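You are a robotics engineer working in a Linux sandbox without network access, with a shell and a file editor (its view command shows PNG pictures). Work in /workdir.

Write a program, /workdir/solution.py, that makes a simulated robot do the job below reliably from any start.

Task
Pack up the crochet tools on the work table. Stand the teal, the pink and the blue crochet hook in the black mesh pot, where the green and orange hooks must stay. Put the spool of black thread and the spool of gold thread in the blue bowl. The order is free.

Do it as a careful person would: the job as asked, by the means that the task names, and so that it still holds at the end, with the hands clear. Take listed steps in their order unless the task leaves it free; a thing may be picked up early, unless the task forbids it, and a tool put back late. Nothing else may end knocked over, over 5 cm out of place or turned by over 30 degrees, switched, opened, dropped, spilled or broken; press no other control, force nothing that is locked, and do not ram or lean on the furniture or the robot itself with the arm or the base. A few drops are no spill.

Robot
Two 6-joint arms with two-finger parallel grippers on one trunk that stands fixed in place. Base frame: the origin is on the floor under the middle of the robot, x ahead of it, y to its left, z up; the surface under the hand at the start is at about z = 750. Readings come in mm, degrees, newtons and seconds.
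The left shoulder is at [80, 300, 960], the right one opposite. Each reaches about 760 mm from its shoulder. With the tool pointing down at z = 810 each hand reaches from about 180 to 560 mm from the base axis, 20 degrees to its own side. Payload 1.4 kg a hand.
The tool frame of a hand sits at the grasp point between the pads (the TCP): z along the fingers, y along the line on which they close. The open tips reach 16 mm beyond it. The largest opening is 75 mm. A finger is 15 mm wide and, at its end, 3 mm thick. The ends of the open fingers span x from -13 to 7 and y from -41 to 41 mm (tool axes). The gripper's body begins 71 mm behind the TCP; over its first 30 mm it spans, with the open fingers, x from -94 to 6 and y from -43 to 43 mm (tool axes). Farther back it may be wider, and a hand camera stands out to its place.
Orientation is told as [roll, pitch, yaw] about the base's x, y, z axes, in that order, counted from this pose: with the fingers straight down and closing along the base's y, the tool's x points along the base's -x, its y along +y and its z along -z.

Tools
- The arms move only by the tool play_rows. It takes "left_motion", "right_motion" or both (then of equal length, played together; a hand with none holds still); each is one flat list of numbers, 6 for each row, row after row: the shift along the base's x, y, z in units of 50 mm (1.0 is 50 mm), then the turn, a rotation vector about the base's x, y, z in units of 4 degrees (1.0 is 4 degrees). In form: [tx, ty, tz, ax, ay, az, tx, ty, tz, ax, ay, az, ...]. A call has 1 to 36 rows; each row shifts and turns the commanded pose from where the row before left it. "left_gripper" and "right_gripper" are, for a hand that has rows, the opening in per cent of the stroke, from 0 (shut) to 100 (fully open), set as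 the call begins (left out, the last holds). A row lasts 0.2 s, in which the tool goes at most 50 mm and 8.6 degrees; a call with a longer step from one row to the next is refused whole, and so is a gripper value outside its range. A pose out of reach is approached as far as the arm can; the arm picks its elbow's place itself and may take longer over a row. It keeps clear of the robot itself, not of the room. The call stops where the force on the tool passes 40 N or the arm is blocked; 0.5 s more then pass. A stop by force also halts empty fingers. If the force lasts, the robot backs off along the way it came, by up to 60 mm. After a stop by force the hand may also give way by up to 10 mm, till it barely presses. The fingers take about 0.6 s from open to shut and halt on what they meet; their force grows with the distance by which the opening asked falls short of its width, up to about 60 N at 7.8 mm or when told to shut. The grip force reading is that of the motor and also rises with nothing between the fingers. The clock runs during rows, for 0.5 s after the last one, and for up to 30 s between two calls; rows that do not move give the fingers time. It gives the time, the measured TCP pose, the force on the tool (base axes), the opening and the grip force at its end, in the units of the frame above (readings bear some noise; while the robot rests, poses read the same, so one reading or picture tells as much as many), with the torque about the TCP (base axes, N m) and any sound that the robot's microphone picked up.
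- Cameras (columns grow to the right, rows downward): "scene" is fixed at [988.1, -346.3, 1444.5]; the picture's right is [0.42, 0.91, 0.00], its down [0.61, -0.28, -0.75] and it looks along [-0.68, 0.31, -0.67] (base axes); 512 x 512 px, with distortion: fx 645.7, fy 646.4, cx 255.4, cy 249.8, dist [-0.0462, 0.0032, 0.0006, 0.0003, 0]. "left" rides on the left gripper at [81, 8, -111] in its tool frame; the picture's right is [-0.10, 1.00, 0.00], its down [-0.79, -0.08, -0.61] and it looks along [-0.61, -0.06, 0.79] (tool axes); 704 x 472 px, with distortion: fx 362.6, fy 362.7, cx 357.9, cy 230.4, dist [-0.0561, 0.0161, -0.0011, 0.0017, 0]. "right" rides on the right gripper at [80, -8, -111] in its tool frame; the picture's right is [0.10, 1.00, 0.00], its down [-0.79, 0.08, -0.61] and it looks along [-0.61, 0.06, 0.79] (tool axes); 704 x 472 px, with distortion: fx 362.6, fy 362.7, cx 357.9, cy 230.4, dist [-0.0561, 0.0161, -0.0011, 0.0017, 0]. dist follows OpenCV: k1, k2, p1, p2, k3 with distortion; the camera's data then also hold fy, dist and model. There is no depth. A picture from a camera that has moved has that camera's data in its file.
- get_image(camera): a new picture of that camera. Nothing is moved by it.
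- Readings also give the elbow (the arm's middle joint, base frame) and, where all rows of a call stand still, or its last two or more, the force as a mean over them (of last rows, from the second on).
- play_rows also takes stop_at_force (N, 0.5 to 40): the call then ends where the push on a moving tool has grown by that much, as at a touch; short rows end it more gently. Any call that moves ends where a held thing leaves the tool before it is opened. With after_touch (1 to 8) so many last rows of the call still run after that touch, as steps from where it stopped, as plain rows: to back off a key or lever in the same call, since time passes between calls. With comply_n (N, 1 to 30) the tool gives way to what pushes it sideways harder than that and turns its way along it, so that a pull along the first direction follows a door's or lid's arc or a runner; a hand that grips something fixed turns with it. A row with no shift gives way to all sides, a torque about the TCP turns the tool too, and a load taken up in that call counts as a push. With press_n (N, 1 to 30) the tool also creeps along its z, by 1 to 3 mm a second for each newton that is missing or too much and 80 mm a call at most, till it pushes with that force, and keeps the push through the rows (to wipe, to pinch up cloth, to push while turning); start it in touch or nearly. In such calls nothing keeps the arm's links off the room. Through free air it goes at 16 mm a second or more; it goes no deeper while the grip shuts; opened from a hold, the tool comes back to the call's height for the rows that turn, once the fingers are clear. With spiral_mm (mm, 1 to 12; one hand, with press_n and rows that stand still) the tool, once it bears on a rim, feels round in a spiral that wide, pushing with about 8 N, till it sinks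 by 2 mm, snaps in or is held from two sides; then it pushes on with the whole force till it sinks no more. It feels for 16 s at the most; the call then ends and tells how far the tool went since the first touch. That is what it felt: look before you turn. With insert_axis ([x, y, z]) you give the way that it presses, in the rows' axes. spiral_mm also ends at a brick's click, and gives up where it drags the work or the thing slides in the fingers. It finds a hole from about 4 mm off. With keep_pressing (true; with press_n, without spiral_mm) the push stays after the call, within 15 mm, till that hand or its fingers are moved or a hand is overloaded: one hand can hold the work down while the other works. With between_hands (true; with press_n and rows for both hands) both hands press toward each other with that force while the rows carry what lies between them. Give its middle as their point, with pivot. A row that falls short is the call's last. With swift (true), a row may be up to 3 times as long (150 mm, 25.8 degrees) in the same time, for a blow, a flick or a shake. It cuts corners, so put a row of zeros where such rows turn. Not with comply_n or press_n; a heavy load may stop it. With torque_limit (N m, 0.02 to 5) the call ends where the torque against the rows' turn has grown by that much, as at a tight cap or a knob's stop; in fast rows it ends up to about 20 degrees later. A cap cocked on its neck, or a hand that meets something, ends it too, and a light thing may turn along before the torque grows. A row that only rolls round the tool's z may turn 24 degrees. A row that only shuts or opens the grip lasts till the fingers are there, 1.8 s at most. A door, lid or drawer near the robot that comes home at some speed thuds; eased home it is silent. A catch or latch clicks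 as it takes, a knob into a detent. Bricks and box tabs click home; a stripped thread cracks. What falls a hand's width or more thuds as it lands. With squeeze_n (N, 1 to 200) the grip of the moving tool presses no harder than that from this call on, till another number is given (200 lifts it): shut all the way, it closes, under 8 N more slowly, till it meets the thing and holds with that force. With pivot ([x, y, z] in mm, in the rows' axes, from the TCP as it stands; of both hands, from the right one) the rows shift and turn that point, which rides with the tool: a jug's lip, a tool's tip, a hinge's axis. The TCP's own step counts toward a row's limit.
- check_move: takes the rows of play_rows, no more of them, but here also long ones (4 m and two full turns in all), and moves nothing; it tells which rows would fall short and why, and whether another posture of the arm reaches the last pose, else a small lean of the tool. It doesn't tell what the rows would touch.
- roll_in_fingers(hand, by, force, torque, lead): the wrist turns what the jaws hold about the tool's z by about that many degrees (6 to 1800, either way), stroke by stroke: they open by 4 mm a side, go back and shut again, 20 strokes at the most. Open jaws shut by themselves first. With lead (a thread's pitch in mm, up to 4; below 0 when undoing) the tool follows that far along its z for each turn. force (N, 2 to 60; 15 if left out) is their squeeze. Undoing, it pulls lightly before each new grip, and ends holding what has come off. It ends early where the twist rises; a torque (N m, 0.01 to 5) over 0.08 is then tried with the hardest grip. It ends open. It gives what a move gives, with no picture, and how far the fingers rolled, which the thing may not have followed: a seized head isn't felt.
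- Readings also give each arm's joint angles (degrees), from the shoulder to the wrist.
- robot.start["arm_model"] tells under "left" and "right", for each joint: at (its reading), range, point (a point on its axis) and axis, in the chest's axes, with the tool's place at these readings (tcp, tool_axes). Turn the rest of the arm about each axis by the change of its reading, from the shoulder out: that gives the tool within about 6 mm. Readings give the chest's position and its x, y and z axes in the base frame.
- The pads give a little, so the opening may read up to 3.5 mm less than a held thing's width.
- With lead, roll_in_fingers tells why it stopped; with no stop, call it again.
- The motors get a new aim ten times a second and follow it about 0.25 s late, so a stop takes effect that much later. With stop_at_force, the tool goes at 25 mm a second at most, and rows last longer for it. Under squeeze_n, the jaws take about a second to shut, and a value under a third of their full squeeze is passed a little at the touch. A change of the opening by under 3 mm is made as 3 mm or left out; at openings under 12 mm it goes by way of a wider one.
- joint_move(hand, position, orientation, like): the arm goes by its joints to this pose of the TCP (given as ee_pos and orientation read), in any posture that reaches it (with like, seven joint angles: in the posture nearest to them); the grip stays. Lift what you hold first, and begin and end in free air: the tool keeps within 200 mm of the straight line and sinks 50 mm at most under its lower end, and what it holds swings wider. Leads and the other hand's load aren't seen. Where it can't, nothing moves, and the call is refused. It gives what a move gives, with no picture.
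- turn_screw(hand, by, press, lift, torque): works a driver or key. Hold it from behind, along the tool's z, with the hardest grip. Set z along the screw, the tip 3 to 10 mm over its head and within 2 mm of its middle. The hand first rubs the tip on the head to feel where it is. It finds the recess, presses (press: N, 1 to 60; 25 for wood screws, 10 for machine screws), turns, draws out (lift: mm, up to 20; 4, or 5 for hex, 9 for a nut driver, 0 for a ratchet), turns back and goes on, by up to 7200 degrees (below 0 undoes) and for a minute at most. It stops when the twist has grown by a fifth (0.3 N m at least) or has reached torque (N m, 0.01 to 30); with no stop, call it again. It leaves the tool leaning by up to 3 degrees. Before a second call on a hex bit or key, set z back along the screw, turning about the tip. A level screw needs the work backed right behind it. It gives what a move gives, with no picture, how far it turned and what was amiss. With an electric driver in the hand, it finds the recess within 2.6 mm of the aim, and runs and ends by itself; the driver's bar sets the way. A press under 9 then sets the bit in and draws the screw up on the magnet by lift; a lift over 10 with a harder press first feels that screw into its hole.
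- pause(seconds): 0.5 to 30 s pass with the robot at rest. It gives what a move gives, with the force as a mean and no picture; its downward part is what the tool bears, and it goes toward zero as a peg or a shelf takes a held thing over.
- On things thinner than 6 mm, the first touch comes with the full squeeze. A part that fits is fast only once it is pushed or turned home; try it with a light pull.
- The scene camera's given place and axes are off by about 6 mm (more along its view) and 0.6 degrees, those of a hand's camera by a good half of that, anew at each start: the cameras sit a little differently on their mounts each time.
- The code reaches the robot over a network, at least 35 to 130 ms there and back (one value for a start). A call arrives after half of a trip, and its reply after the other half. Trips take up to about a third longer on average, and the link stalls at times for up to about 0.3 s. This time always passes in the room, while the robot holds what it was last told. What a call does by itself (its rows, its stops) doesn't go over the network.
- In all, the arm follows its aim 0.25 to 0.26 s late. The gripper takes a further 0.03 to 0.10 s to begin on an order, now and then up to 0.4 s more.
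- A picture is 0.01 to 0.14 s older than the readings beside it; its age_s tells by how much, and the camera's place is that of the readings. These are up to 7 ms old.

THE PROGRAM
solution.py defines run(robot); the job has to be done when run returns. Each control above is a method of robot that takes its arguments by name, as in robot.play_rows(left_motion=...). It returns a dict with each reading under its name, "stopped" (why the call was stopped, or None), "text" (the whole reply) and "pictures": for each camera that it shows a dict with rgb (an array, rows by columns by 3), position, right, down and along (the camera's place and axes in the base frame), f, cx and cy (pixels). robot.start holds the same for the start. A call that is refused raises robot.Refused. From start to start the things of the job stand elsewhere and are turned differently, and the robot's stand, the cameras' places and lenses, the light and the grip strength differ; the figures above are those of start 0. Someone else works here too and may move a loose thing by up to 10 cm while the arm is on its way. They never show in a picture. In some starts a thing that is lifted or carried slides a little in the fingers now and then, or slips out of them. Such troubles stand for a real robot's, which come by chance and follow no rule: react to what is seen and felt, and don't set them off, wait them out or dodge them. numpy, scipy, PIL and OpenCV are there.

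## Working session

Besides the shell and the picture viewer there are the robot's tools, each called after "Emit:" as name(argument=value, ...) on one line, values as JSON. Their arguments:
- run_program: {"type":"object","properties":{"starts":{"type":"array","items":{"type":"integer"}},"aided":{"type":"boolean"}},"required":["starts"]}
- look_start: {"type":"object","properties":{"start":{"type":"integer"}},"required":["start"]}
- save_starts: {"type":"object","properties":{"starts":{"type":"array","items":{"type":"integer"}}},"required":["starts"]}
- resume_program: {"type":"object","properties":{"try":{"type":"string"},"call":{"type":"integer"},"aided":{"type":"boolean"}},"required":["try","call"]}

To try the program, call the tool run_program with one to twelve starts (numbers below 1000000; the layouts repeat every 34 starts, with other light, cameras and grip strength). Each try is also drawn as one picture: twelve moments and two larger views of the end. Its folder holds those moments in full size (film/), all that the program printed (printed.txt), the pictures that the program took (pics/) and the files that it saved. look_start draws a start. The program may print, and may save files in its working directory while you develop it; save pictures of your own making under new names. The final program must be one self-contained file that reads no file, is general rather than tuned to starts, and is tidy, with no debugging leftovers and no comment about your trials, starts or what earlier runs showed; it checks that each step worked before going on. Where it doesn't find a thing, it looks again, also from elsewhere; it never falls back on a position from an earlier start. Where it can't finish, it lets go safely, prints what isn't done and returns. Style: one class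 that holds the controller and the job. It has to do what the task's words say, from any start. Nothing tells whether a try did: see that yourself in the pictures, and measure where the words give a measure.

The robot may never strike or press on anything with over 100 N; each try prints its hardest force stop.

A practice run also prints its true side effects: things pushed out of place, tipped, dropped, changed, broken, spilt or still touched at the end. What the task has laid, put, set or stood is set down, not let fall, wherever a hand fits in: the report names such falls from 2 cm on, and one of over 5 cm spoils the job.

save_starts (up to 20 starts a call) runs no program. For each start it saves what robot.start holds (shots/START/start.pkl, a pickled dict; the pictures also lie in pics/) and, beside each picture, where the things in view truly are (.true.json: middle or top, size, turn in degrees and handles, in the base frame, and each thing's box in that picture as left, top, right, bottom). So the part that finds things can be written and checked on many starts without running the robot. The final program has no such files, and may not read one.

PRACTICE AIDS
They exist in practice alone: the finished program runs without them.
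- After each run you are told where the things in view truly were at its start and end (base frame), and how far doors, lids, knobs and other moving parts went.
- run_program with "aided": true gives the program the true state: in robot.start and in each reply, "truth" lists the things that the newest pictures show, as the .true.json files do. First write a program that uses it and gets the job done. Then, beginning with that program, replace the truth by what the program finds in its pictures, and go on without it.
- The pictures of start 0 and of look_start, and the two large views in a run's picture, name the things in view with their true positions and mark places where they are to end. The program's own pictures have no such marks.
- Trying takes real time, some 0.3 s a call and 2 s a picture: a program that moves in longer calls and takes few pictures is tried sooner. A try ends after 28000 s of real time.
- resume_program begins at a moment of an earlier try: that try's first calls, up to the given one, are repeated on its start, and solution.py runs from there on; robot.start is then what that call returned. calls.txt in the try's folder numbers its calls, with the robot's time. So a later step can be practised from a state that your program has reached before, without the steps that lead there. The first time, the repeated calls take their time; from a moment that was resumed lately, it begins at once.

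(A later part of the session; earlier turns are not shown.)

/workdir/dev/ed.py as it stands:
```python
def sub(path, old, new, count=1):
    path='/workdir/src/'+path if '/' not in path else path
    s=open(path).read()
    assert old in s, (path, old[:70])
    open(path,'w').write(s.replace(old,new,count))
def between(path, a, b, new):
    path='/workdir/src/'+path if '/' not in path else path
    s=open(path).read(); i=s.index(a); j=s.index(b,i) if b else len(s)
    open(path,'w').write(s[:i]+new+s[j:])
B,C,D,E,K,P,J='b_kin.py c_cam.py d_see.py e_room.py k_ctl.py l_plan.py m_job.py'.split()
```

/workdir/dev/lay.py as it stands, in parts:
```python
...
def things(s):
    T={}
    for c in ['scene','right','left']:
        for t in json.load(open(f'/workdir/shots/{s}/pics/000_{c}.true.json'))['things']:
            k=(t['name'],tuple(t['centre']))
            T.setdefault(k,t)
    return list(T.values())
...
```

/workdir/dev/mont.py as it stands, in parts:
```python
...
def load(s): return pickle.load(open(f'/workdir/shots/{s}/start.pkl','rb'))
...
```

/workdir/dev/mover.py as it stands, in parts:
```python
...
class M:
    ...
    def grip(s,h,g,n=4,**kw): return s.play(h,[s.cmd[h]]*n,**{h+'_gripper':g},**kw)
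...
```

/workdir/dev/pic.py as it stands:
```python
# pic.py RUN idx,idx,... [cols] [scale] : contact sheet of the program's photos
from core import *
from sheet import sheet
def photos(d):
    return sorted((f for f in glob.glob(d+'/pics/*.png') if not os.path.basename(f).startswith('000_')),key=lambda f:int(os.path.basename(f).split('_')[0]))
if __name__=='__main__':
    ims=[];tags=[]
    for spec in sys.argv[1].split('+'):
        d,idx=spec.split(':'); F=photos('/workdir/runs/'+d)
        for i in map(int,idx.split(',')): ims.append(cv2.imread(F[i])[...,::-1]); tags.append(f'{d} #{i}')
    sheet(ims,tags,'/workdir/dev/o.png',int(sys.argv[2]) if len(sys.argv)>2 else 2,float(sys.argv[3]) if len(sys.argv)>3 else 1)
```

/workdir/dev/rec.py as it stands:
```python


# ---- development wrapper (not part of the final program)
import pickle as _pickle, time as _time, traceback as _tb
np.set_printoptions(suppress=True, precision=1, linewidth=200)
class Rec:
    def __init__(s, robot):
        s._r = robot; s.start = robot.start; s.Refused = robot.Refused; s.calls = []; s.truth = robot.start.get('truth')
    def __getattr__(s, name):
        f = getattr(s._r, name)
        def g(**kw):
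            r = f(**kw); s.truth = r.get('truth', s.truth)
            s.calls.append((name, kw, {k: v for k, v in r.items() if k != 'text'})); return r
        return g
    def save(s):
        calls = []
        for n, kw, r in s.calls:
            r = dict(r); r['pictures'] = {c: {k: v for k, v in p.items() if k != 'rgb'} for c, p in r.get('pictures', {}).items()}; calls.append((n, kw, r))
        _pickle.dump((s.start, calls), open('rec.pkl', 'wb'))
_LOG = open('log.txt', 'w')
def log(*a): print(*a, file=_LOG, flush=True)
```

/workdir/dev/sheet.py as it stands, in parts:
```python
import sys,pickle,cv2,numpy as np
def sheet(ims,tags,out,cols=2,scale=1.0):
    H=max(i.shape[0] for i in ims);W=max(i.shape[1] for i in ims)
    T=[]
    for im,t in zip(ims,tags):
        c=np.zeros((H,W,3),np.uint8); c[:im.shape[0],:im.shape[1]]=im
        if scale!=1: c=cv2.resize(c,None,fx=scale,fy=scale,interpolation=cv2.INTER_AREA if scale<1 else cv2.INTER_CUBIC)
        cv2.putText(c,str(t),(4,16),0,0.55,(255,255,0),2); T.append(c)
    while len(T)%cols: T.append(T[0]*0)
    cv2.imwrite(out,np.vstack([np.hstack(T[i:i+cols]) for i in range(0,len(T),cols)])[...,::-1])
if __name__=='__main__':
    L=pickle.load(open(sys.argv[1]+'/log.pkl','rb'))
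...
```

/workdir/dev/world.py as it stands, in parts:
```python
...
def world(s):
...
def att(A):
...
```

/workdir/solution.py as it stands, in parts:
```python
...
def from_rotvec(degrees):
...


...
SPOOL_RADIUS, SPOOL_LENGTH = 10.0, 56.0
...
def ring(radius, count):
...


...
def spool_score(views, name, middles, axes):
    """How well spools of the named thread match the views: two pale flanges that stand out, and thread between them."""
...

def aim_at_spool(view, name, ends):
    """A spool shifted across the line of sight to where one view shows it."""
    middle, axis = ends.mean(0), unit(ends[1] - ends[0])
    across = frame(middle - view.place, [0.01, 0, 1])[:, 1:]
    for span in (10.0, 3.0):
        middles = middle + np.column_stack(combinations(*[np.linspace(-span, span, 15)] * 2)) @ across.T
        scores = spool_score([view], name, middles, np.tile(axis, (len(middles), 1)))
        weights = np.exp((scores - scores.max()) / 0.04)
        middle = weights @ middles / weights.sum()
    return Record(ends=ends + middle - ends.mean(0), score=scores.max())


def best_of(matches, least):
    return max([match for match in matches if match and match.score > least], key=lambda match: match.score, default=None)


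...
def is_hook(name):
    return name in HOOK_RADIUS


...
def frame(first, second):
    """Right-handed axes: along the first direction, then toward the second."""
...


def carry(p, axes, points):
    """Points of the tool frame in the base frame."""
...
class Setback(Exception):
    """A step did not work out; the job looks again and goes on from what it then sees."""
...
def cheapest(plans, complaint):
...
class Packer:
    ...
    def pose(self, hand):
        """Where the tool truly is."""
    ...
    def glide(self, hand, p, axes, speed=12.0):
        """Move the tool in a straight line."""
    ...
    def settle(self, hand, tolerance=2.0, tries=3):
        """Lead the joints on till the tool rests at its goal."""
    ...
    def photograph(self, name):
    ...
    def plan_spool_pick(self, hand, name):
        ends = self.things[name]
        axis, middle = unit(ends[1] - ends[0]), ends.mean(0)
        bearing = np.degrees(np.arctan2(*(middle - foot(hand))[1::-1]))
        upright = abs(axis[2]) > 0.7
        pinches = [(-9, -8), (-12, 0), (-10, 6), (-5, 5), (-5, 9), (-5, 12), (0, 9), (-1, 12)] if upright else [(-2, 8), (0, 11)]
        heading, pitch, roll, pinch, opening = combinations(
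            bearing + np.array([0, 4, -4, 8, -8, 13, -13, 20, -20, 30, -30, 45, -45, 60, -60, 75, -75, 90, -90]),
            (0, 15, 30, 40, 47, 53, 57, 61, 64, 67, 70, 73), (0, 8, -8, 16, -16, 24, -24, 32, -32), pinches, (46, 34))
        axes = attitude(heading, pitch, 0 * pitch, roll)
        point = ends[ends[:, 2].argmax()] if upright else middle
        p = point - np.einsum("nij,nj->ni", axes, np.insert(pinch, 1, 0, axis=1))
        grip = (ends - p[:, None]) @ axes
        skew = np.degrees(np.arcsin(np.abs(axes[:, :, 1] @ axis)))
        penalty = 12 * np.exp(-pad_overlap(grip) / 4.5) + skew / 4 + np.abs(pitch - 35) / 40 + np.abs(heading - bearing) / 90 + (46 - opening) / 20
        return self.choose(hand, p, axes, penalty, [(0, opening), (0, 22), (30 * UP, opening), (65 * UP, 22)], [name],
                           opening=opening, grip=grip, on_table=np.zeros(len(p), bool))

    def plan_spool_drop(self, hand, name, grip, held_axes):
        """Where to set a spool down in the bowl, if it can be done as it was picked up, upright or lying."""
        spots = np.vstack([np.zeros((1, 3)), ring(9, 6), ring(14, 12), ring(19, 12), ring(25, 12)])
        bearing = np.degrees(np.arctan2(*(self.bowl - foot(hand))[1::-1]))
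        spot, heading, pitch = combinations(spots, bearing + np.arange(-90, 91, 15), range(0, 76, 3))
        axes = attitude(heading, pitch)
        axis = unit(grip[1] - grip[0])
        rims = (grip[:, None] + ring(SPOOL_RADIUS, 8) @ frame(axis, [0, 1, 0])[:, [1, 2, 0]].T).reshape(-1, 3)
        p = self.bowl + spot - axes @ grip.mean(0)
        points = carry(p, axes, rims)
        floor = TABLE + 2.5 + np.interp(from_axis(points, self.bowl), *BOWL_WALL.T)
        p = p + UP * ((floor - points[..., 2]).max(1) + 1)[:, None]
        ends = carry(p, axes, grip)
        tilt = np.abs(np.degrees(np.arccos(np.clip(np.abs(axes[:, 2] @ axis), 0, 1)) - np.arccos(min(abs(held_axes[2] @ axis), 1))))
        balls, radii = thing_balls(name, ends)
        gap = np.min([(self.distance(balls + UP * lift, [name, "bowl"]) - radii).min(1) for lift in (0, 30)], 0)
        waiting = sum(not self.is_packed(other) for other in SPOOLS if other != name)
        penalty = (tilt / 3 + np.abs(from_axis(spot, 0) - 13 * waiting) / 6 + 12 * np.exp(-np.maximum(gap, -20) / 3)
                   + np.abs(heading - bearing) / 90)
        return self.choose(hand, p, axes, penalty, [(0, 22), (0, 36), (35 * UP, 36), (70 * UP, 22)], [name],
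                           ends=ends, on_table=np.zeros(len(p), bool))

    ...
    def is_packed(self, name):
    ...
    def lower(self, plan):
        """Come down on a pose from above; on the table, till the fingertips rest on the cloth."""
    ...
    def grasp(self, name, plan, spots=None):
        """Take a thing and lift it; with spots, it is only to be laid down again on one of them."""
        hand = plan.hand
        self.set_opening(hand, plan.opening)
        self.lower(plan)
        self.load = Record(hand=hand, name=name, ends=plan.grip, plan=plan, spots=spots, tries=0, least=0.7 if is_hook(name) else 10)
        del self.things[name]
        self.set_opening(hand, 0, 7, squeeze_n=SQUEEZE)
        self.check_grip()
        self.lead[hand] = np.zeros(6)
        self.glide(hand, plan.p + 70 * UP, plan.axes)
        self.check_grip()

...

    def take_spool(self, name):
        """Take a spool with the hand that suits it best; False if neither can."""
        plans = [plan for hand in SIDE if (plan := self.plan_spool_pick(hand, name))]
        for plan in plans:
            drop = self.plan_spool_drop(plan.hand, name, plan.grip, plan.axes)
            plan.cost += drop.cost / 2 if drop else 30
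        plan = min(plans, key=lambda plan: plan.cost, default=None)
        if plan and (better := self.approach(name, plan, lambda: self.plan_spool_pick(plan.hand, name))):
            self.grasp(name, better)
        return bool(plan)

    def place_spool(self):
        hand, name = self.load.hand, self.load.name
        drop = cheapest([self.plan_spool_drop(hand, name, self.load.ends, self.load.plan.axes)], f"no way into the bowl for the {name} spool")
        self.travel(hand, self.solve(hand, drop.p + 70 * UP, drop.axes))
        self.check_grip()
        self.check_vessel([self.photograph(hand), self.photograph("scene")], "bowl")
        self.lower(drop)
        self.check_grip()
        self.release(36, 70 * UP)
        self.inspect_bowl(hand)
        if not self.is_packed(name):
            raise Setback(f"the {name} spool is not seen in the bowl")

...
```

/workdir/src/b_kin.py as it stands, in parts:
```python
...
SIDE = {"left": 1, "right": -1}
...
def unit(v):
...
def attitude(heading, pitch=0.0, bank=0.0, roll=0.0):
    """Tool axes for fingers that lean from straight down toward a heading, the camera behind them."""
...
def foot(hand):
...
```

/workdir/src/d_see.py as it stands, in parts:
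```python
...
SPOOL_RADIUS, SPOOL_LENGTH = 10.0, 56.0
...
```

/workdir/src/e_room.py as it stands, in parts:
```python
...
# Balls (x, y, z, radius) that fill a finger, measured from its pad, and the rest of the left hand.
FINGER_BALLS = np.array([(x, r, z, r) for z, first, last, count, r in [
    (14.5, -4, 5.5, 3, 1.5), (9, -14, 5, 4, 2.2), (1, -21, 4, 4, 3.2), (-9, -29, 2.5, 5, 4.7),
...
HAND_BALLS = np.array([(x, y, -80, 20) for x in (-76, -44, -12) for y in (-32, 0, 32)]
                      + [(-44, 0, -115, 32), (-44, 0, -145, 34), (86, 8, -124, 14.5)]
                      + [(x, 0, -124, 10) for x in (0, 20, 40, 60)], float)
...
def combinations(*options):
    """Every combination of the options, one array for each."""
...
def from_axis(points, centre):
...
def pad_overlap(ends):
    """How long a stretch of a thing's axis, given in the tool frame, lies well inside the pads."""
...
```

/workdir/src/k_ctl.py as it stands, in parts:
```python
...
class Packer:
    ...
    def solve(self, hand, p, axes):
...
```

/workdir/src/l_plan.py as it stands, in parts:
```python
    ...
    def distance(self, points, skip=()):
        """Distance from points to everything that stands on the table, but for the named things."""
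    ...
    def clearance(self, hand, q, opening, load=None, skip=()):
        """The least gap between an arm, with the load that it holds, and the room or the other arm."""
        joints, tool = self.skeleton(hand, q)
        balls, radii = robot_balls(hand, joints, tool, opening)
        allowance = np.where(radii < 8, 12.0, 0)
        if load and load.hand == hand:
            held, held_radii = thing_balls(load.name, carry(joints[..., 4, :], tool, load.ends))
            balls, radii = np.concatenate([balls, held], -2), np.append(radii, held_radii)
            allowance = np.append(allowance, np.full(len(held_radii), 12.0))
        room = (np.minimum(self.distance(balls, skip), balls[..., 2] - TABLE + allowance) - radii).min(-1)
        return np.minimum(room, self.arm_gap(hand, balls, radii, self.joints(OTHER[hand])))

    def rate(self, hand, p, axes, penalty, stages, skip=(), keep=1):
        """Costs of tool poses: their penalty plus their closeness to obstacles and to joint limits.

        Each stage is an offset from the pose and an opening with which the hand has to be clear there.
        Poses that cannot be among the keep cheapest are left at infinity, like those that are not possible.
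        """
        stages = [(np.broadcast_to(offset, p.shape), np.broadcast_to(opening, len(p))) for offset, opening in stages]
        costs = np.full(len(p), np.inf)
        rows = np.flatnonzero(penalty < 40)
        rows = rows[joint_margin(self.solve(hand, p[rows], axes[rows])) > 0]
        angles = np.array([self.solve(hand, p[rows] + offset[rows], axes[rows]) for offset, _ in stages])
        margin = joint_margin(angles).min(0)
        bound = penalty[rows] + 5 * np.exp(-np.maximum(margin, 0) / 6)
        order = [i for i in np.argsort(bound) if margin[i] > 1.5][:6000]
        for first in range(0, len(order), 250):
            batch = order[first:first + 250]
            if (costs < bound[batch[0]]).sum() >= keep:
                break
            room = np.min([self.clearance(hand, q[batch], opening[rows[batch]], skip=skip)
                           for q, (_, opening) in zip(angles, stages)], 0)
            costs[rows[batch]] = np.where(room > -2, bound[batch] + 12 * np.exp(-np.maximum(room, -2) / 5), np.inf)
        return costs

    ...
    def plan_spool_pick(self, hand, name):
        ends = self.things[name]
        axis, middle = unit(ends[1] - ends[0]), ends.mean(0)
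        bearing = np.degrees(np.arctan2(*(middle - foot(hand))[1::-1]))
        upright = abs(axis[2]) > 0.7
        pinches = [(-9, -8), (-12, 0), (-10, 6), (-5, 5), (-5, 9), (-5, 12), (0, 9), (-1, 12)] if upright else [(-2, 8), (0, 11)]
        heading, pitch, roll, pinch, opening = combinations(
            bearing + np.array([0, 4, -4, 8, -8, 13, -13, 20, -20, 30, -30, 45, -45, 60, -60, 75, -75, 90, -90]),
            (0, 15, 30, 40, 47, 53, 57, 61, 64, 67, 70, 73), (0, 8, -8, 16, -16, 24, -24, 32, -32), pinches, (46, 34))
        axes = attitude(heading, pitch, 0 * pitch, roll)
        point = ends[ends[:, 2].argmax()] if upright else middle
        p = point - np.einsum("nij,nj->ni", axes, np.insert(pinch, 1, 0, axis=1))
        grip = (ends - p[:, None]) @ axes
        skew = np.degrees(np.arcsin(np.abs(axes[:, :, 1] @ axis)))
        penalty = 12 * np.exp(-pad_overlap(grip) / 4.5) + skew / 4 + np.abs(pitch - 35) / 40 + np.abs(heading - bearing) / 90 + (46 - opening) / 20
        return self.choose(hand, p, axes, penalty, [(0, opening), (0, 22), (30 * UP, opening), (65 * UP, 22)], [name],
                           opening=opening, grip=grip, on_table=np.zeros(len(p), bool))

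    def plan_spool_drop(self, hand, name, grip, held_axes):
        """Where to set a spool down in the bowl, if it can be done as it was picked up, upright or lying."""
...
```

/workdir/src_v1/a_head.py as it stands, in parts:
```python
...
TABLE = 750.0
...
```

```bash
cd /workdir/dev; python - <<'EOF'
from ed import *
between(P,'        pinches = [(-9, -8)','        axes = attitude(heading, pitch, 0 * pitch, roll)','''        pinches = [(-9, -8), (-12, 0), (-10, 6), (-5, 5), *((x, z) for x in (-9, -5, -1) for z in (9, 11.5, 13.5))] if upright else [(-2, 8), (0, 11)]
        heading, pitch, roll, pinch, opening = combinations(
            bearing + np.array([0, 3, -3, 7, -7, 13, -13, 20, -20, 30, -30, 45, -45, 60, -60, 75, -75, 90, -90]),
            (0, 15, 30, 40, 47, 53, 57, 61, *range(64, 87, 2)), range(-48, 49, 8), pinches, (46, 34))
''')
sub(P,'''        penalty = 12 * np.exp(-pad_overlap(grip) / 4.5) + skew / 4 + np.abs(pitch - 35) / 40 + np.abs(heading - bearing) / 90 + (46 - opening) / 20
''','''        overlap = pad_overlap(grip + 0.7 * SPOOL_RADIUS * np.tan(np.radians(skew))[:, None, None] * unit(grip[:, :1] - grip[:, 1:]))
        penalty = 20 * np.exp(-overlap / 3.5) + skew / 5 + np.abs(pitch - 35) / 40 + np.abs(heading - bearing) / 90 + (46 - opening) / 20
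''')
sub(P,'''        ends = self.things[name]
        axis, middle = unit(ends[1] - ends[0]), ends.mean(0)''','''        ends = self.things[name][np.argsort(self.things[name][:, 2])]
        axis, middle = unit(ends[1] - ends[0]), ends.mean(0)''')
sub(P,"point = ends[ends[:, 2].argmax()] if upright else middle","point = ends[1] if upright else middle")
sub(P,'''        room = (np.minimum(self.distance(balls, skip), balls[..., 2] - TABLE + allowance) - radii).min(-1)
''','''        above = balls[..., 2] - radii - TABLE
        room = np.minimum(self.distance(balls, skip) - radii, above * np.where(radii == CAMERA_RADIUS, 3, 1) + allowance).min(-1)
''')
sub(E,"(86, 8, -124, 14.5)","(86, 8, -124, CAMERA_RADIUS)")
sub(E,"FINGER_BALLS = ","CAMERA_RADIUS = 14.5\nFINGER_BALLS = ")
sub(P,"if margin[i] > 1.5]","if margin[i] > 0.7]")
EOF
cat > t18.py <<'EOF'
from world import *
for s in map(int,sys.argv[1:]):
  m=world(s)
  if 'black' not in m.things: print(s,'no black'); continue
  for h in SIDE:
    t=time.time(); p=m.plan_spool_pick(h,'black'); R=from_axis(m.things['black'][0],foot(h))
    if R>790: continue
    if not p: print(s,h,f'R {R:.0f}',None); continue
    q=m.solve(h,p.p,p.axes); d=m.plan_spool_drop(h,'black',p.grip,p.axes)
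    print(s,h,f'R {R:.0f} c{p.cost:.1f}',att(p.axes),'top',p.grip[1],f'q3 {q[2]:.1f} room {m.clearance(h,q,p.opening,skip=["black"]):.1f} cam {(p.p+p.axes@[86,8*SIDE[h],-124])[2]-764.5:.1f} {time.time()-t:.1f}s drop',d and f'{d.cost:.1f} {att(d.axes)}')
EOF
python t18.py 0 5 6 25 8 7 31 12
```

```text
0 left R 720 c2.1 hd -38 pit 66 yt 0 top [-10.   0.   6.] q3 49.2 room 13.6 cam 6.7 1.9s drop 0.6 hd -62 pit 66 yt 0
0 right R 654 c1.3 hd 33 pit 47 yt 0 top [-12.   0.  -0.] q3 53.4 room 15.7 cam 54.4 2.0s drop 0.7 hd 21 pit 48 yt 0
5 left R 731 c4.1 hd -24 pit 66 yt 0 top [-5. -0.  9.] q3 41.4 room 12.2 cam 12.5 2.2s drop 0.3 hd -41 pit 66 yt 0
6 left R 732 c3.7 hd -22 pit 68 yt 0 top [-5. -0.  9.] q3 45.5 room 14.2 cam 6.9 1.9s drop 0.8 hd -25 pit 69 yt 0
6 right R 756 c12.7 hd 29 pit 74 yt -31 top [-9.  0.  9.] q3 34.9 room 8.0 cam 4.8 3.7s drop 11.0 hd 20 pit 66 yt 0
25 left R 755 c11.7 hd -29 pit 72 yt 23 top [-9.  0.  9.] q3 32.3 room 9.3 cam 3.2 3.8s drop 8.4 hd -38 pit 63 yt 0
25 right R 733 c8.0 hd 22 pit 64 yt 0 top [-9.  0.  9.] q3 37.9 room 5.7 cam 14.4 3.9s drop 0.6 hd 27 pit 63 yt 0
8 left R 765 c27.6 hd -32 pit 78 yt 31 top [-1.  -0.  11.5] q3 31.6 room 3.5 cam 1.7 2.9s drop 11.0 hd -40 pit 69 yt 0
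8 right R 746 c10.4 hd 19 pit 68 yt 7 top [-9. -0.  9.] q3 33.3 room 5.7 cam 3.1 3.9s drop 2.9 hd 24 pit 66 yt 0
7 left R 776 None
7 right R 752 c14.7 hd 21 pit 72 yt 30 top [-9.  0.  9.] q3 34.9 room 5.0 cam 1.9 3.6s drop 10.8 hd 21 pit 63 yt 0
31 left R 764 c25.4 hd -28 pit 78 yt 31 top [-1.   0.  11.5] q3 33.2 room 4.8 cam 1.7 3.0s drop 11.0 hd -34 pit 69 yt 0
31 right R 784 None
12 right R 770 c37.6 hd 34 pit 78 yt -47 top [-1.  -0.  13.5] q3 31.0 room 4.2 cam 19.0 1.4s drop 16.3 hd 24 pit 63 yt 0
```

```bash
cd /workdir/dev; python pic.py 014_start6:17,18,19,29,30,31 3 0.62
```

```text
(no output)
```

View /workdir/dev/o.png

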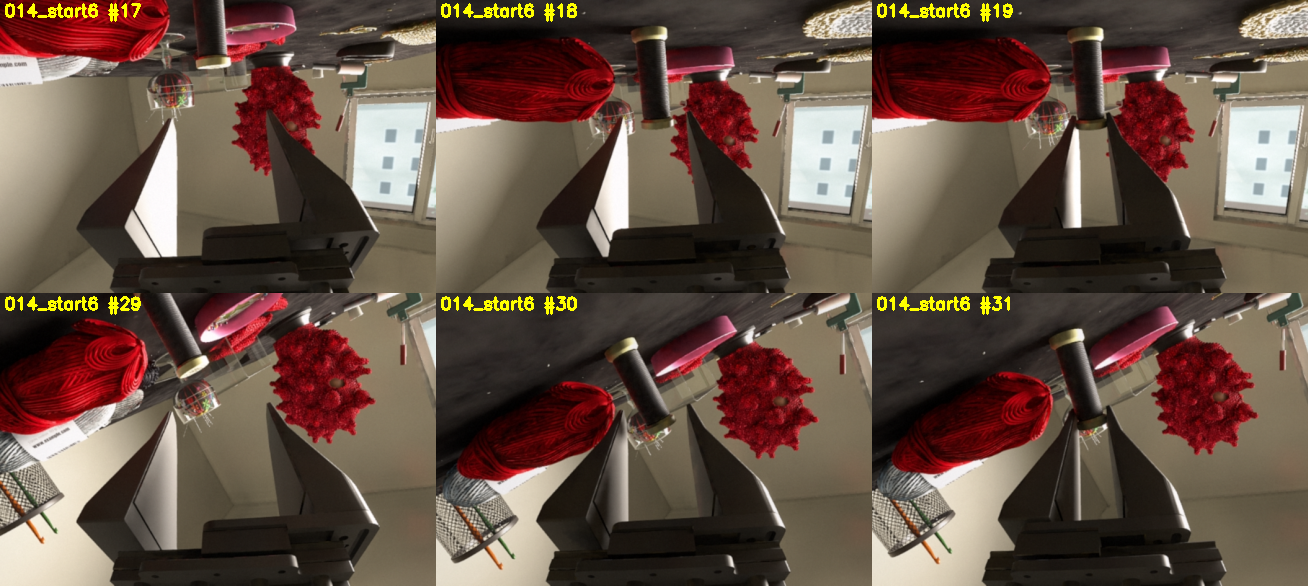

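```bash
cd /workdir/dev; python - <<'EOF'
from ed import *
between(D,'def aim_at_spool','def best_of','''def aim_at_spool(view, name, ends, tilt=0.0):
    """A spool shifted across the line of sight, and turned about it by up to tilt, to where one view shows it."""
    middle, axis = ends.mean(0), unit(ends[1] - ends[0])
    sight = frame(middle - view.place, [0.01, 0, 1])
    for span in (10.0 + tilt / 4, 3.0):
        *shifts, angles = combinations(*[np.linspace(-span, span, 15)] * 2, np.unique(np.linspace(-tilt, tilt, 13)))
        middles, axes = middle + np.column_stack(shifts) @ sight[:, 1:].T, from_rotvec(np.outer(angles, sight[:, 0])) @ axis
        scores = spool_score([view], name, middles, axes)
        weights = np.exp((scores - scores.max()) / 0.04)
        middle, axis, tilt = weights @ middles / weights.sum(), unit(weights @ axes), tilt / 5
    return Record(ends=middle + np.outer([-0.5, 0.5], SPOOL_LENGTH * axis), score=scores.max())


''')
sub(P,"opening=opening, grip=grip, on_table=np.zeros(len(p), bool))","opening=opening, grip=grip, upright=np.full(len(p), upright), on_table=np.zeros(len(p), bool))")
between(P,'    def plan_spool_drop','        rims = ','''    def plan_spool_drop(self, hand, name, grip, upright):
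        """Where to set a spool down in the bowl, as nearly upright or lying as it was picked up."""
        spots = np.vstack([np.zeros((1, 3)), ring(9, 6), ring(14, 12), ring(19, 12), ring(25, 12)])
        bearing = np.degrees(np.arctan2(*(self.bowl - foot(hand))[1::-1]))
        axis = unit(grip[1] - grip[0])
        skew = np.degrees(np.arctan(axis[1] * axis[0] / (axis[0] ** 2 + 0.05)))
        spot, heading, pitch, roll = combinations(spots, bearing + np.arange(-90, 91, 15), range(0, 82, 3), (0, -skew))
        axes = attitude(heading, pitch, 0 * pitch, roll)
''')
sub(P,"tilt = np.abs(np.degrees(np.arccos(np.clip(np.abs(axes[:, 2] @ axis), 0, 1)) - np.arccos(min(abs(held_axes[2] @ axis), 1))))",
      "tilt = np.abs(np.degrees(np.arcsin(np.clip(np.abs(axes[:, 2] @ axis), 0, 1))) - 90 * upright)")
sub(J,"self.plan_spool_drop(plan.hand, name, plan.grip, plan.axes)","self.plan_spool_drop(plan.hand, name, plan.grip, plan.upright)")
sub(J,'''        drop = cheapest([self.plan_spool_drop(hand, name, self.load.ends, self.load.plan.axes)], f"no way''','''        p, axes = self.pose(hand)
        if match := best_of([aim_at_spool(self.photograph(hand), name, carry(p, axes, self.load.ends), 36.0)], 0.3):
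            self.load.ends = (match.ends - p) @ axes
        drop = cheapest([self.plan_spool_drop(hand, name, self.load.ends, self.load.plan.upright)], f"no way''')
sub(J,'''        self.lower(plan)
        self.load = Record(''','''        self.lower(plan)
        if not is_hook(name):
            self.centre_on_spool(name, plan)
        self.load = Record(''')
sub(J,'''    def take_spool(self, name):''','''    def centre_on_spool(self, name, plan):
        """With the open fingers round a spool, see it there and take out what is left of the error."""
        hand, expected = plan.hand, self.things[name]
        match = best_of([aim_at_spool(self.photograph(hand), name, expected)], 0.12)
        if not match:
            raise Setback(f"the {name} spool is not where it was")
        shift = (match.ends - expected).mean(0)
        if match.score > 0.3 and np.linalg.norm(plan.p + shift - self.pose(hand)[0]) > 1.5:
            self.glide(hand, plan.p + shift, plan.axes, 6.0)
            self.settle(hand, 1.2)

    def take_spool(self, name):''')
EOF
sed -i 's/p.grip,p.axes)/p.grip,p.upright)/' t18.py; python t18.py 7 31 12
cat > e7.py <<'EOF'
Packer.pending = lambda self: [n for n in ('black',) if not self.is_packed(n) and self.tries[n] < 2]
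Packer.inspect_pot = lambda self: None
MOST_SURVEYS = 2
EOF
cat > exp2.sh <<'EOF'
cd /workdir; cat src/*.py dev/rec.py dev/$1 dev/trace.py > solution.py
EOF
sh exp2.sh e7.py
```

```text
7 left R 776 None
7 right R 752 c14.7 hd 21 pit 72 yt 30 top [-9.  0.  9.] q3 34.9 room 5.0 cam 1.9 3.6s drop 3.4 hd 21 pit 66 yt 27
31 left R 764 c25.4 hd -28 pit 78 yt 31 top [-1.   0.  11.5] q3 33.2 room 4.8 cam 1.7 3.3s drop 3.2 hd -34 pit 75 yt 29
31 right R 784 None
12 right R 770 c37.6 hd 34 pit 78 yt -47 top [-1.  -0.  13.5] q3 31.0 room 4.2 cam 19.0 2.0s drop 4.8 hd 24 pit 69 yt -41
```

Emit:
run_program(starts=[7,8,31,12])

```text
start 7: the program ran to its end; ended at 104 s after 41 calls; force stops 0; side effects: none; picture: runs/016_start7/film.png
truly, at the start (base frame, mm): crochet hook middle [570.0, 74.0, 752.0], turned 90.0 degrees; hook pot middle [670.0, -270.0, 799.0], turned 0.0 degrees; crochet hook middle [477.0, -165.0, 752.0], turned -100.0 degrees; crochet hook middle [522.0, 128.0, 753.0], turned 95.0 degrees; thread spool middle [762.0, -30.0, 778.0], turned 138.0 degrees; sorting bowl middle [563.0, -109.0, 773.0], turned -1.0 degrees; thread spool middle [678.0, 24.0, 778.0], turned 88.0 degrees; crochet hook middle [661.0, -260.0, 817.0], turned 95.0 degrees; crochet hook middle [677.0, -259.0, 817.0], turned 96.0 degrees; banded yarn skein middle [712.0, -145.0, 774.0]; yarn end middle [742.0, -262.0, 751.0]; fringed eye patch middle [746.0, 229.0, 752.0], its own corners [[631.0, 176.0, 752.0], [828.0, 124.0, 752.0], [865.0, 266.0, 752.0], [673.0, 341.0, 752.0]], 100% lying open; wool needle middle [615.0, -10.0, 751.0], turned 158.0 degrees; yarn skein middle [703.0, -41.0, 770.0]; part-used yarn skein middle [786.0, -178.0, 769.0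]
truly, at the end (base frame, mm): crochet hook middle [570.0, 74.0, 752.0], turned 90.0 degrees; hook pot middle [670.0, -270.0, 799.0], turned 0.0 degrees; crochet hook middle [477.0, -165.0, 752.0], turned -100.0 degrees; crochet hook middle [522.0, 128.0, 753.0], turned 95.0 degrees; thread spool middle [762.0, -30.0, 778.0], turned 138.0 degrees; sorting bowl middle [563.0, -109.0, 773.0], turned -1.0 degrees; thread spool middle [678.0, 24.0, 778.0], turned 88.0 degrees; crochet hook middle [661.0, -260.0, 817.0], turned 95.0 degrees; crochet hook middle [677.0, -259.0, 817.0], turned 96.0 degrees
Not done, or not seen in its place: the black spool, the gold spool, the teal hook, the pink hook, the blue hook.

start 8: the program ran to its end; ended at 216 s after 103 calls; force stops 0; side effects: none; picture: runs/016_start8/film.png
truly, at the start (base frame, mm): crochet hook middle [548.0, 158.0, 752.0], turned 94.0 degrees; hook pot middle [620.0, -220.0, 799.0], turned 0.0 degrees; crochet hook middle [473.0, 63.0, 752.0], turned 99.0 degrees; crochet hook middle [521.0, 164.0, 753.0], turned 78.0 degrees; thread spool middle [753.0, -25.0, 778.0], turned -86.0 degrees; sorting bowl middle [525.0, -97.0, 773.0], turned -97.0 degrees; thread spool middle [633.0, 113.0, 778.0], turned -14.0 degrees; crochet hook middle [611.0, -210.0, 817.0], turned 95.0 degrees; crochet hook middle [627.0, -209.0, 817.0], turned 96.0 degrees; fringed eye patch middle [696.0, 279.0, 752.0], its own corners [[581.0, 226.0, 752.0], [778.0, 174.0, 752.0], [815.0, 316.0, 752.0], [623.0, 391.0, 752.0]], 100% lying open; yarn end middle [692.0, -212.0, 751.0]; wool needle middle [565.0, 40.0, 751.0], turned 158.0 degrees; banded yarn skein middle [662.0, -95.0, 774.0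]; part-used yarn skein middle [736.0, -128.0, 769.0]; yarn skein middle [653.0, 9.0, 770.0]; yarn tangle middle [760.0, -62.0, 762.0]
truly, at the end (base frame, mm): crochet hook middle [548.0, 158.0, 752.0], turned 94.0 degrees; hook pot middle [620.0, -220.0, 799.0], turned 0.0 degrees; crochet hook middle [473.0, 63.0, 752.0], turned 99.0 degrees; crochet hook middle [521.0, 164.0, 753.0], turned 78.0 degrees; thread spool middle [534.0, -82.0, 782.0], turned -46.0 degrees; sorting bowl middle [526.0, -96.0, 773.0], turned -97.0 degrees; thread spool middle [633.0, 113.0, 778.0], turned -14.0 degrees; crochet hook middle [611.0, -210.0, 817.0], turned 95.0 degrees; crochet hook middle [627.0, -209.0, 817.0], turned 96.0 degrees; fringed eye patch middle [696.0, 279.0, 752.0], its own corners [[581.0, 226.0, 752.0], [778.0, 174.0, 752.0], [815.0, 316.0, 752.0], [623.0, 391.0, 752.0]], 100% lying open; yarn end middle [692.0, -212.0, 751.0]
Looking again, because the right arm's move was cut short (out of reach).
Not done, or not seen in its place: the gold spool, the teal hook, the pink hook, the blue hook.

start 31: the program ran to its end; ended at 208 s after 93 calls; force stops 0; side effects: none; picture: runs/016_start31/film.png
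truly, at the start (base frame, mm): crochet hook middle [570.0, 174.0, 752.0], turned 90.0 degrees; hook pot middle [670.0, -170.0, 799.0], turned 0.0 degrees; crochet hook middle [466.0, 164.0, 752.0], turned 88.0 degrees; crochet hook middle [548.0, 57.0, 753.0], turned -10.0 degrees; thread spool middle [773.0, 25.0, 778.0], turned -84.0 degrees; sorting bowl middle [560.0, -40.0, 773.0], turned 0.0 degrees; thread spool middle [769.0, 127.0, 778.0], turned 114.0 degrees; crochet hook middle [661.0, -160.0, 817.0], turned 95.0 degrees; crochet hook middle [677.0, -159.0, 817.0], turned 96.0 degrees; wool needle middle [615.0, 90.0, 751.0], turned 158.0 degrees; fringed eye patch middle [746.0, 329.0, 752.0], its own corners [[631.0, 276.0, 752.0], [828.0, 224.0, 752.0], [865.0, 366.0, 752.0], [673.0, 441.0, 752.0]], 100% lying open; yarn end middle [742.0, -162.0, 751.0]; yarn skein middle [703.0, 59.0, 770.0]; banded yarn skein middle [712.0, -45.0, 774.0]
truly, at the end (base frame, mm): crochet hook middle [570.0, 174.0, 752.0], turned 90.0 degrees; hook pot middle [670.0, -170.0, 799.0], turned 0.0 degrees; crochet hook middle [466.0, 164.0, 752.0], turned 88.0 degrees; crochet hook middle [548.0, 57.0, 753.0], turned -10.0 degrees; thread spool middle [773.0, 24.0, 778.0], turned -78.0 degrees; sorting bowl middle [560.0, -40.0, 773.0], turned 0.0 degrees; thread spool middle [769.0, 127.0, 778.0], turned 114.0 degrees; crochet hook middle [661.0, -160.0, 817.0], turned 95.0 degrees; crochet hook middle [677.0, -159.0, 817.0], turned 96.0 degrees; wool needle middle [615.0, 90.0, 751.0], turned 158.0 degrees
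Looking again, because the black spool is not where it was.
Looking again, because the black spool is not where it was.
Not done, or not seen in its place: the black spool, the gold spool, the teal hook, the pink hook, the blue hook.

start 12: the program ran to its end; ended at 211 s after 89 calls; force stops 0; side effects: none; picture: runs/016_start12/film.png
truly, at the start (base frame, mm): crochet hook middle [570.0, 124.0, 752.0], turned 90.0 degrees; hook pot middle [670.0, -220.0, 799.0], turned 0.0 degrees; crochet hook middle [468.0, 14.0, 752.0], turned -80.0 degrees; crochet hook middle [530.0, 95.0, 753.0], turned 90.0 degrees; thread spool middle [780.0, -28.0, 778.0], turned 113.0 degrees; sorting bowl middle [587.0, -63.0, 773.0], turned -90.0 degrees; thread spool middle [734.0, 91.0, 778.0], turned -108.0 degrees; crochet hook middle [661.0, -210.0, 817.0], turned 95.0 degrees; crochet hook middle [677.0, -209.0, 817.0], turned 96.0 degrees; wool needle middle [615.0, 40.0, 751.0], turned 158.0 degrees; fringed eye patch middle [746.0, 279.0, 752.0], its own corners [[631.0, 226.0, 752.0], [828.0, 174.0, 752.0], [865.0, 316.0, 752.0], [673.0, 391.0, 752.0]], 100% lying open; yarn end middle [742.0, -212.0, 751.0]; banded yarn skein middle [712.0, -95.0, 774.0]; part-used yarn skein middle [786.0, -128.0, 769.0]; yarn skein middle [703.0, 9.0, 770.0]
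truly, at the end (base frame, mm): crochet hook middle [570.0, 124.0, 752.0], turned 90.0 degrees; hook pot middle [670.0, -220.0, 799.0], turned 0.0 degrees; crochet hook middle [468.0, 14.0, 752.0], turned -80.0 degrees; crochet hook middle [530.0, 95.0, 753.0], turned 90.0 degrees; thread spool middle [781.0, -28.0, 778.0], turned 113.0 degrees; sorting bowl middle [587.0, -63.0, 773.0], turned -90.0 degrees; thread spool middle [734.0, 91.0, 778.0], turned -108.0 degrees; crochet hook middle [661.0, -210.0, 817.0], turned 95.0 degrees; crochet hook middle [677.0, -209.0, 817.0], turned 96.0 degrees
Looking again, because the black spool is not where it was.
Looking again, because the black spool is not where it was.
Not done, or not seen in its place: the black spool, the gold spool, the teal hook, the pink hook, the blue hook.
```

```bash
cd /workdir/runs; for s in 7 8 31 12; do echo == $s; sed -n '/take_spool/,$p' 016_start$s/log.txt | grep -v -E "plan_spool_drop|identify|fit_rim|find_|take_stock|^park" | head -22 | cut -c1-175; done; grep "identify black" 016_start7/log.txt
```

```text
== 7
[35] take_spool black
 plan_spool_pick left black -> None
 plan_spool_pick right black -> <right p[752.,-34.8,801.5] hd21 pit72 yt30 c15.3 opening=46.00>
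 [35] approach black <right p[752.,-34.8,801.5] hd21 pit72 yt30 c17.0 opening=46.00>
  [36] set_opening right 60 -> at[329.1,-339.3,985.8] err[-0.9,0.7,0.8] rot0.2 w60.0 g0 F[-0.2,-0.8,-1.]
  [37] travel right -> at[751.7,-32.2,843.7] err[-0.3,2.6,7.3] rot0.3 w60.0 g0 F[-8.2,-2.8,2.7]
  [39] settle right 3.00 2 -> at[751.7,-34.7,834.2] err[-0.3,0.1,-2.3] rot0.2 w60.0 g0 F[1.1,1.4,0.6]
  [40] photo #15 right
  aim_at_spool black [763.9,-35.4,750.,763.9,-35.4,806.] -> <ends=[762.4,-25.9,745.1,762.4,-25.9,801.1] score=0.38>
  plan_spool_pick right black -> None
take_spool black -> True
[41] take_spool black
 plan_spool_pick left black -> None
 plan_spool_pick right black -> None
take_spool black -> False
real 132.59215354919434 cpu 38.665838373
== 8
[35] take_spool black
 plan_spool_pick left black -> None
 plan_spool_pick right black -> <right p[745.7,-26.5,801.4] hd9 pit66 yt0 c5.6 opening=46.00>
 [35] approach black <right p[745.7,-26.5,801.4] hd9 pit66 yt0 c5.8 opening=46.00>
  [36] set_opening right 60 -> at[330.1,-340.7,985.5] err[0.2,-0.7,0.5] rot0.1 w60.0 g0 F[3.8,-0.3,1.5]
  [37] travel right -> at[745.4,-26.2,840.3] err[-0.3,0.3,3.9] rot0.3 w60.0 g0 F[-7.4,-4.1,1.]
  [39] settle right 3.00 2 -> at[746.2,-27.7,833.5] err[0.5,-1.2,-2.9] rot0.3 w60.0 g0 F[-10.9,-4.9,2.3]
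  [40] photo #15 right
  aim_at_spool black [757.5,-24.7,750.,757.5,-24.7,806.] -> <ends=[757.8,-27.3,748.6,757.8,-27.3,804.6] score=0.34>
  plan_spool_pick right black -> <right p[746.,-29.,800.] hd8 pit66 yt0 c5.6 opening=46.00>
 approach black <right p[745.7,-26.5,801.4] hd9 pit66 yt0 c5.8 opening=46.00> -> <right p[746.,-29.,800.] hd8 pit66 yt0 c5.6 opening=46.00>
 [40] grasp black <right p[746.,-29.,800.] hd8 pit66 yt0 c5.6 opening=46.00>
  [41] set_opening right 46.00 -> at[745.5,-26.5,834.8] err[-0.2,0.,-1.6] rot0.2 w46.0 g0 F[-8.6,-4.3,2.1]
  [42] glide right [746.,-29.,812.] -> at[743.5,-29.6,805.2] err[-2.5,-0.5,-6.7] rot1.1 w46.0 g0 F[2.6,0.9,0.1]
  [44] settle right 2.00 2 -> at[746.,-29.8,808.9] err[-0.,-0.7,-3.] rot0.2 w46.0 g0 F[0.3,-0.7,0.]
  [45] glide right [746.,-29.,800.] -> at[747.4,-28.7,808.6] err[1.3,0.3,8.7] rot0.4 w46.0 g0 F[-8.,-3.5,2.1]
  [47] settle right 2.00 2 -> at[745.5,-29.9,793.6] err[-0.5,-0.8,-6.4] rot0.1 w46.0 g0 F[6.,2.,-0.8]
  [48] photo #16 right
  aim_at_spool black [757.8,-27.3,748.6,757.8,-27.3,804.6] -> <ends=[759.,-33.8,751.3,759.,-33.8,807.3] score=0.48>
  [49] glide right [747.3,-35.6,802.7] -> at[745.5,-36.5,790.2] err[-1.7,-0.9,-12.5] rot0.8 w46.0 g0 F[6.4,3.7,-2.9]
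  [52] settle right 1.20 -> at[749.,-35.,809.1] err[1.8,0.6,6.4] rot0.7 w46.0 g0 F[-6.,-2.7,0.1]
  [53] set_opening right 0 7 -> at[748.3,-35.,808.2] err[1.,0.6,5.5] rot0.6 w18.8 g24 F[-3.8,-1.3,0.4]
== 31
[35] take_spool black
 plan_spool_pick left black -> <left p[764.9,37.4,801.] hd-24 pit72 yt23 c12.1 opening=46.00>
 plan_spool_pick right black -> None
 [35] approach black <left p[764.9,37.4,801.] hd-24 pit72 yt23 c13.4 opening=46.00>
  [36] set_opening left 60 -> at[330.9,340.1,984.2] err[0.9,0.1,-0.8] rot0.3 w60.0 g0 F[2.4,-1.2,0.3]
  [37] travel left -> at[764.2,38.6,839.8] err[-0.7,1.1,3.9] rot0.5 w60.0 g0 F[-9.,3.3,1.6]
  [38] settle left 3.00 2 -> at[766.9,36.2,835.5] err[2.,-1.2,-0.4] rot0.9 w60.0 g0 F[9.2,-2.5,-1.9]
  [39] photo #15 left
  aim_at_spool black [773.6,29.6,750.,773.6,29.6,806.] -> <ends=[777.5,34.,749.7,777.5,34.,805.7] score=0.31>
  plan_spool_pick left black -> <left p[769.2,39.9,803.7] hd-20 pit76 yt31 c15.5 opening=34.00>
 approach black <left p[764.9,37.4,801.] hd-24 pit72 yt23 c13.4 opening=46.00> -> <left p[769.2,39.9,803.7] hd-20 pit76 yt31 c15.5 opening=34.00>
 [39] grasp black <left p[769.2,39.9,803.7] hd-20 pit76 yt31 c15.5 opening=34.00>
  [40] set_opening left 34.00 -> at[766.6,36.7,836.8] err[1.7,-0.7,0.9] rot0.5 w34.0 g0 F[-9.4,2.7,1.3]
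  [41] glide left [769.2,39.9,815.7] -> at[771.1,38.9,822.7] err[1.9,-0.9,7.] rot1.1 w34.0 g0 F[-8.4,4.3,3.5]
  [43] settle left 2.00 2 -> at[771.4,38.2,821.8] err[2.2,-1.7,6.1] rot1.5 w33.8 g0 F[-5.7,2.7,4.3]
  [44] glide left [769.2,39.9,803.7] -> at[774.4,36.9,821.2] err[5.2,-3.,17.5] rot2.4 w33.8 g0 F[-7.3,3.6,4.2]
  [46] settle left 2.00 2 -> at[774.6,37.2,819.8] err[5.3,-2.6,16.2] rot3.6 w33.8 g0 F[7.8,-3.5,1.7]
  [47] photo #16 left
  aim_at_spool black [777.5,34.,749.7,777.5,34.,805.7] -> <ends=[777.5,34.,749.7,777.5,34.,805.7] score=0.00>
!!! [47] grasp: the black spool is not where it was
[47] recover 
 [48] glide left [764.9,37.4,835.9] -> at[764.3,37.,829.1] err[-0.6,-0.5,-6.8] rot0.7 w34.0 g0 F[11.9,-5.5,-4.3]
== 12
[35] take_spool black
 plan_spool_pick left black -> None
 plan_spool_pick right black -> <right p[782.1,-41.,802.3] hd33 pit76 yt-46 c18.9 opening=46.00>
 [35] approach black <right p[782.1,-41.,802.3] hd33 pit76 yt-46 c21.8 opening=46.00>
  [36] set_opening right 60 -> at[330.6,-339.9,984.6] err[0.6,0.1,-0.4] rot0.2 w60.0 g0 F[-0.1,-0.3,-1.]
  [37] travel right -> at[782.9,-42.1,843.6] err[0.8,-1.1,6.3] rot0.8 w60.0 g0 F[-5.2,-2.4,1.7]
  [38] settle right 3.00 2 -> at[783.1,-40.2,837.8] err[1.,0.8,0.5] rot0.5 w60.0 g0 F[-9.9,-4.7,3.4]
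  [39] photo #15 right
  aim_at_spool black [786.9,-29.8,750.,786.9,-29.8,806.] -> <ends=[792.7,-32.9,749.8,792.7,-32.9,805.8] score=0.36>
  plan_spool_pick right black -> <right p[786.7,-41.3,804.7] hd33 pit76 yt-46 c22.5 opening=46.00>
 approach black <right p[782.1,-41.,802.3] hd33 pit76 yt-46 c21.8 opening=46.00> -> <right p[786.7,-41.3,804.7] hd33 pit76 yt-46 c22.5 opening=46.00>
 [39] grasp black <right p[786.7,-41.3,804.7] hd33 pit76 yt-46 c22.5 opening=46.00>
  [40] set_opening right 46.00 -> at[783.1,-39.8,838.1] err[1.1,1.2,0.8] rot0.2 w46.1 g0 F[-3.7,-1.3,1.5]
  [41] glide right [786.7,-41.3,816.7] -> at[790.3,-38.4,830.4] err[3.6,2.9,13.7] rot2.3 w45.9 g0 F[-13.5,-3.7,4.6]
  [43] settle right 2.00 2 -> at[790.7,-40.1,829.8] err[4.,1.2,13.1] rot2.4 w45.7 g0 F[10.8,4.1,-0.1]
  [44] glide right [786.7,-41.3,804.7] -> at[790.7,-38.2,828.3] err[4.,3.,23.7] rot2.9 w45.7 g0 F[-8.3,-2.5,5.]
  [46] settle right 2.00 2 -> at[794.1,-38.4,826.6] err[7.4,2.8,21.9] rot4.5 w45.7 g0 F[-8.3,-1.8,7.2]
  [47] photo #16 right
  aim_at_spool black [792.7,-32.9,749.8,792.7,-32.9,805.8] -> <ends=[792.4,-32.8,749.8,792.4,-32.8,805.8] score=0.00>
!!! [47] grasp: the black spool is not where it was
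[47] recover 
 [49] glide right [782.,-41.,837.3] -> at[782.3,-39.7,834.6] err[0.2,1.3,-2.7] rot0.2 w46.1 g0 F[10.6,3.,-2.9]
 identify black False -> <ends=[763.9,-35.4,750.,763.9,-35.4,806.] score=0.38>
```

```bash
cd /workdir/dev; python pic.py 016_start31:15,16+016_start12:15,16+016_start7:15+016_start8:16 3 0.62; cat lag.py | head -30
```

```text
from core import *
def rows_of(d):
    start,calls=pickle.load(open(d+'/rec.pkl','rb'))
    def rp(r,h): return np.array(r[h+'_ee_pos'],float), Rotation.from_euler('xyz',r[h+'_orientation'],degrees=True).as_matrix()@FINGERS_DOWN
    cmd={h:rp(start,h) for h in SIDE}; out=[]; prev={h:inverse(h,*cmd[h]) for h in SIDE}
    for i,(n,kw,r) in enumerate(calls):
        if n!='play_rows': continue
        for h in SIDE:
            if h+'_motion' in kw:
                p,a=cmd[h]; Q=[inverse(h,p,a)]
                for row in np.reshape(kw[h+'_motion'],(-1,6)):
                    p=p+row[:3]*50; a=from_rotvec(row[3:]*4)@a; Q.append(inverse(h,p,a))
                cmd[h]=p,a; q=inverse(h,*rp(r,h))
                out.append(Record(i=i,hand=h,Q=np.array(Q),q=q,q0=prev[h],kw=kw,r=r)); prev[h]=q
    return out
if __name__=='__main__':
    for d in sys.argv[1:]:
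        R=rows_of(d); print(d)
        for j in range(6):
            X=[];Y=[]
            for c in R:
                if len(c.Q)<6: continue
                dq=c.Q[-1,j]-c.Q[-5,j]
                if abs(dq)<1.5: continue
                g=joint_error(c.hand,c.q,np.array([0]*9+[1.,1,1,1]+[0]*6))[j]
                X.append([np.sign(dq),np.sign(dq)*abs(g),g,1]); Y.append(c.q[j]-c.Q[-1,j])
            X=np.array(X);Y=np.array(Y)
            if len(Y)<8: continue
            s=''
            for cols in ([0],[0,3],[0,1,2]):
```

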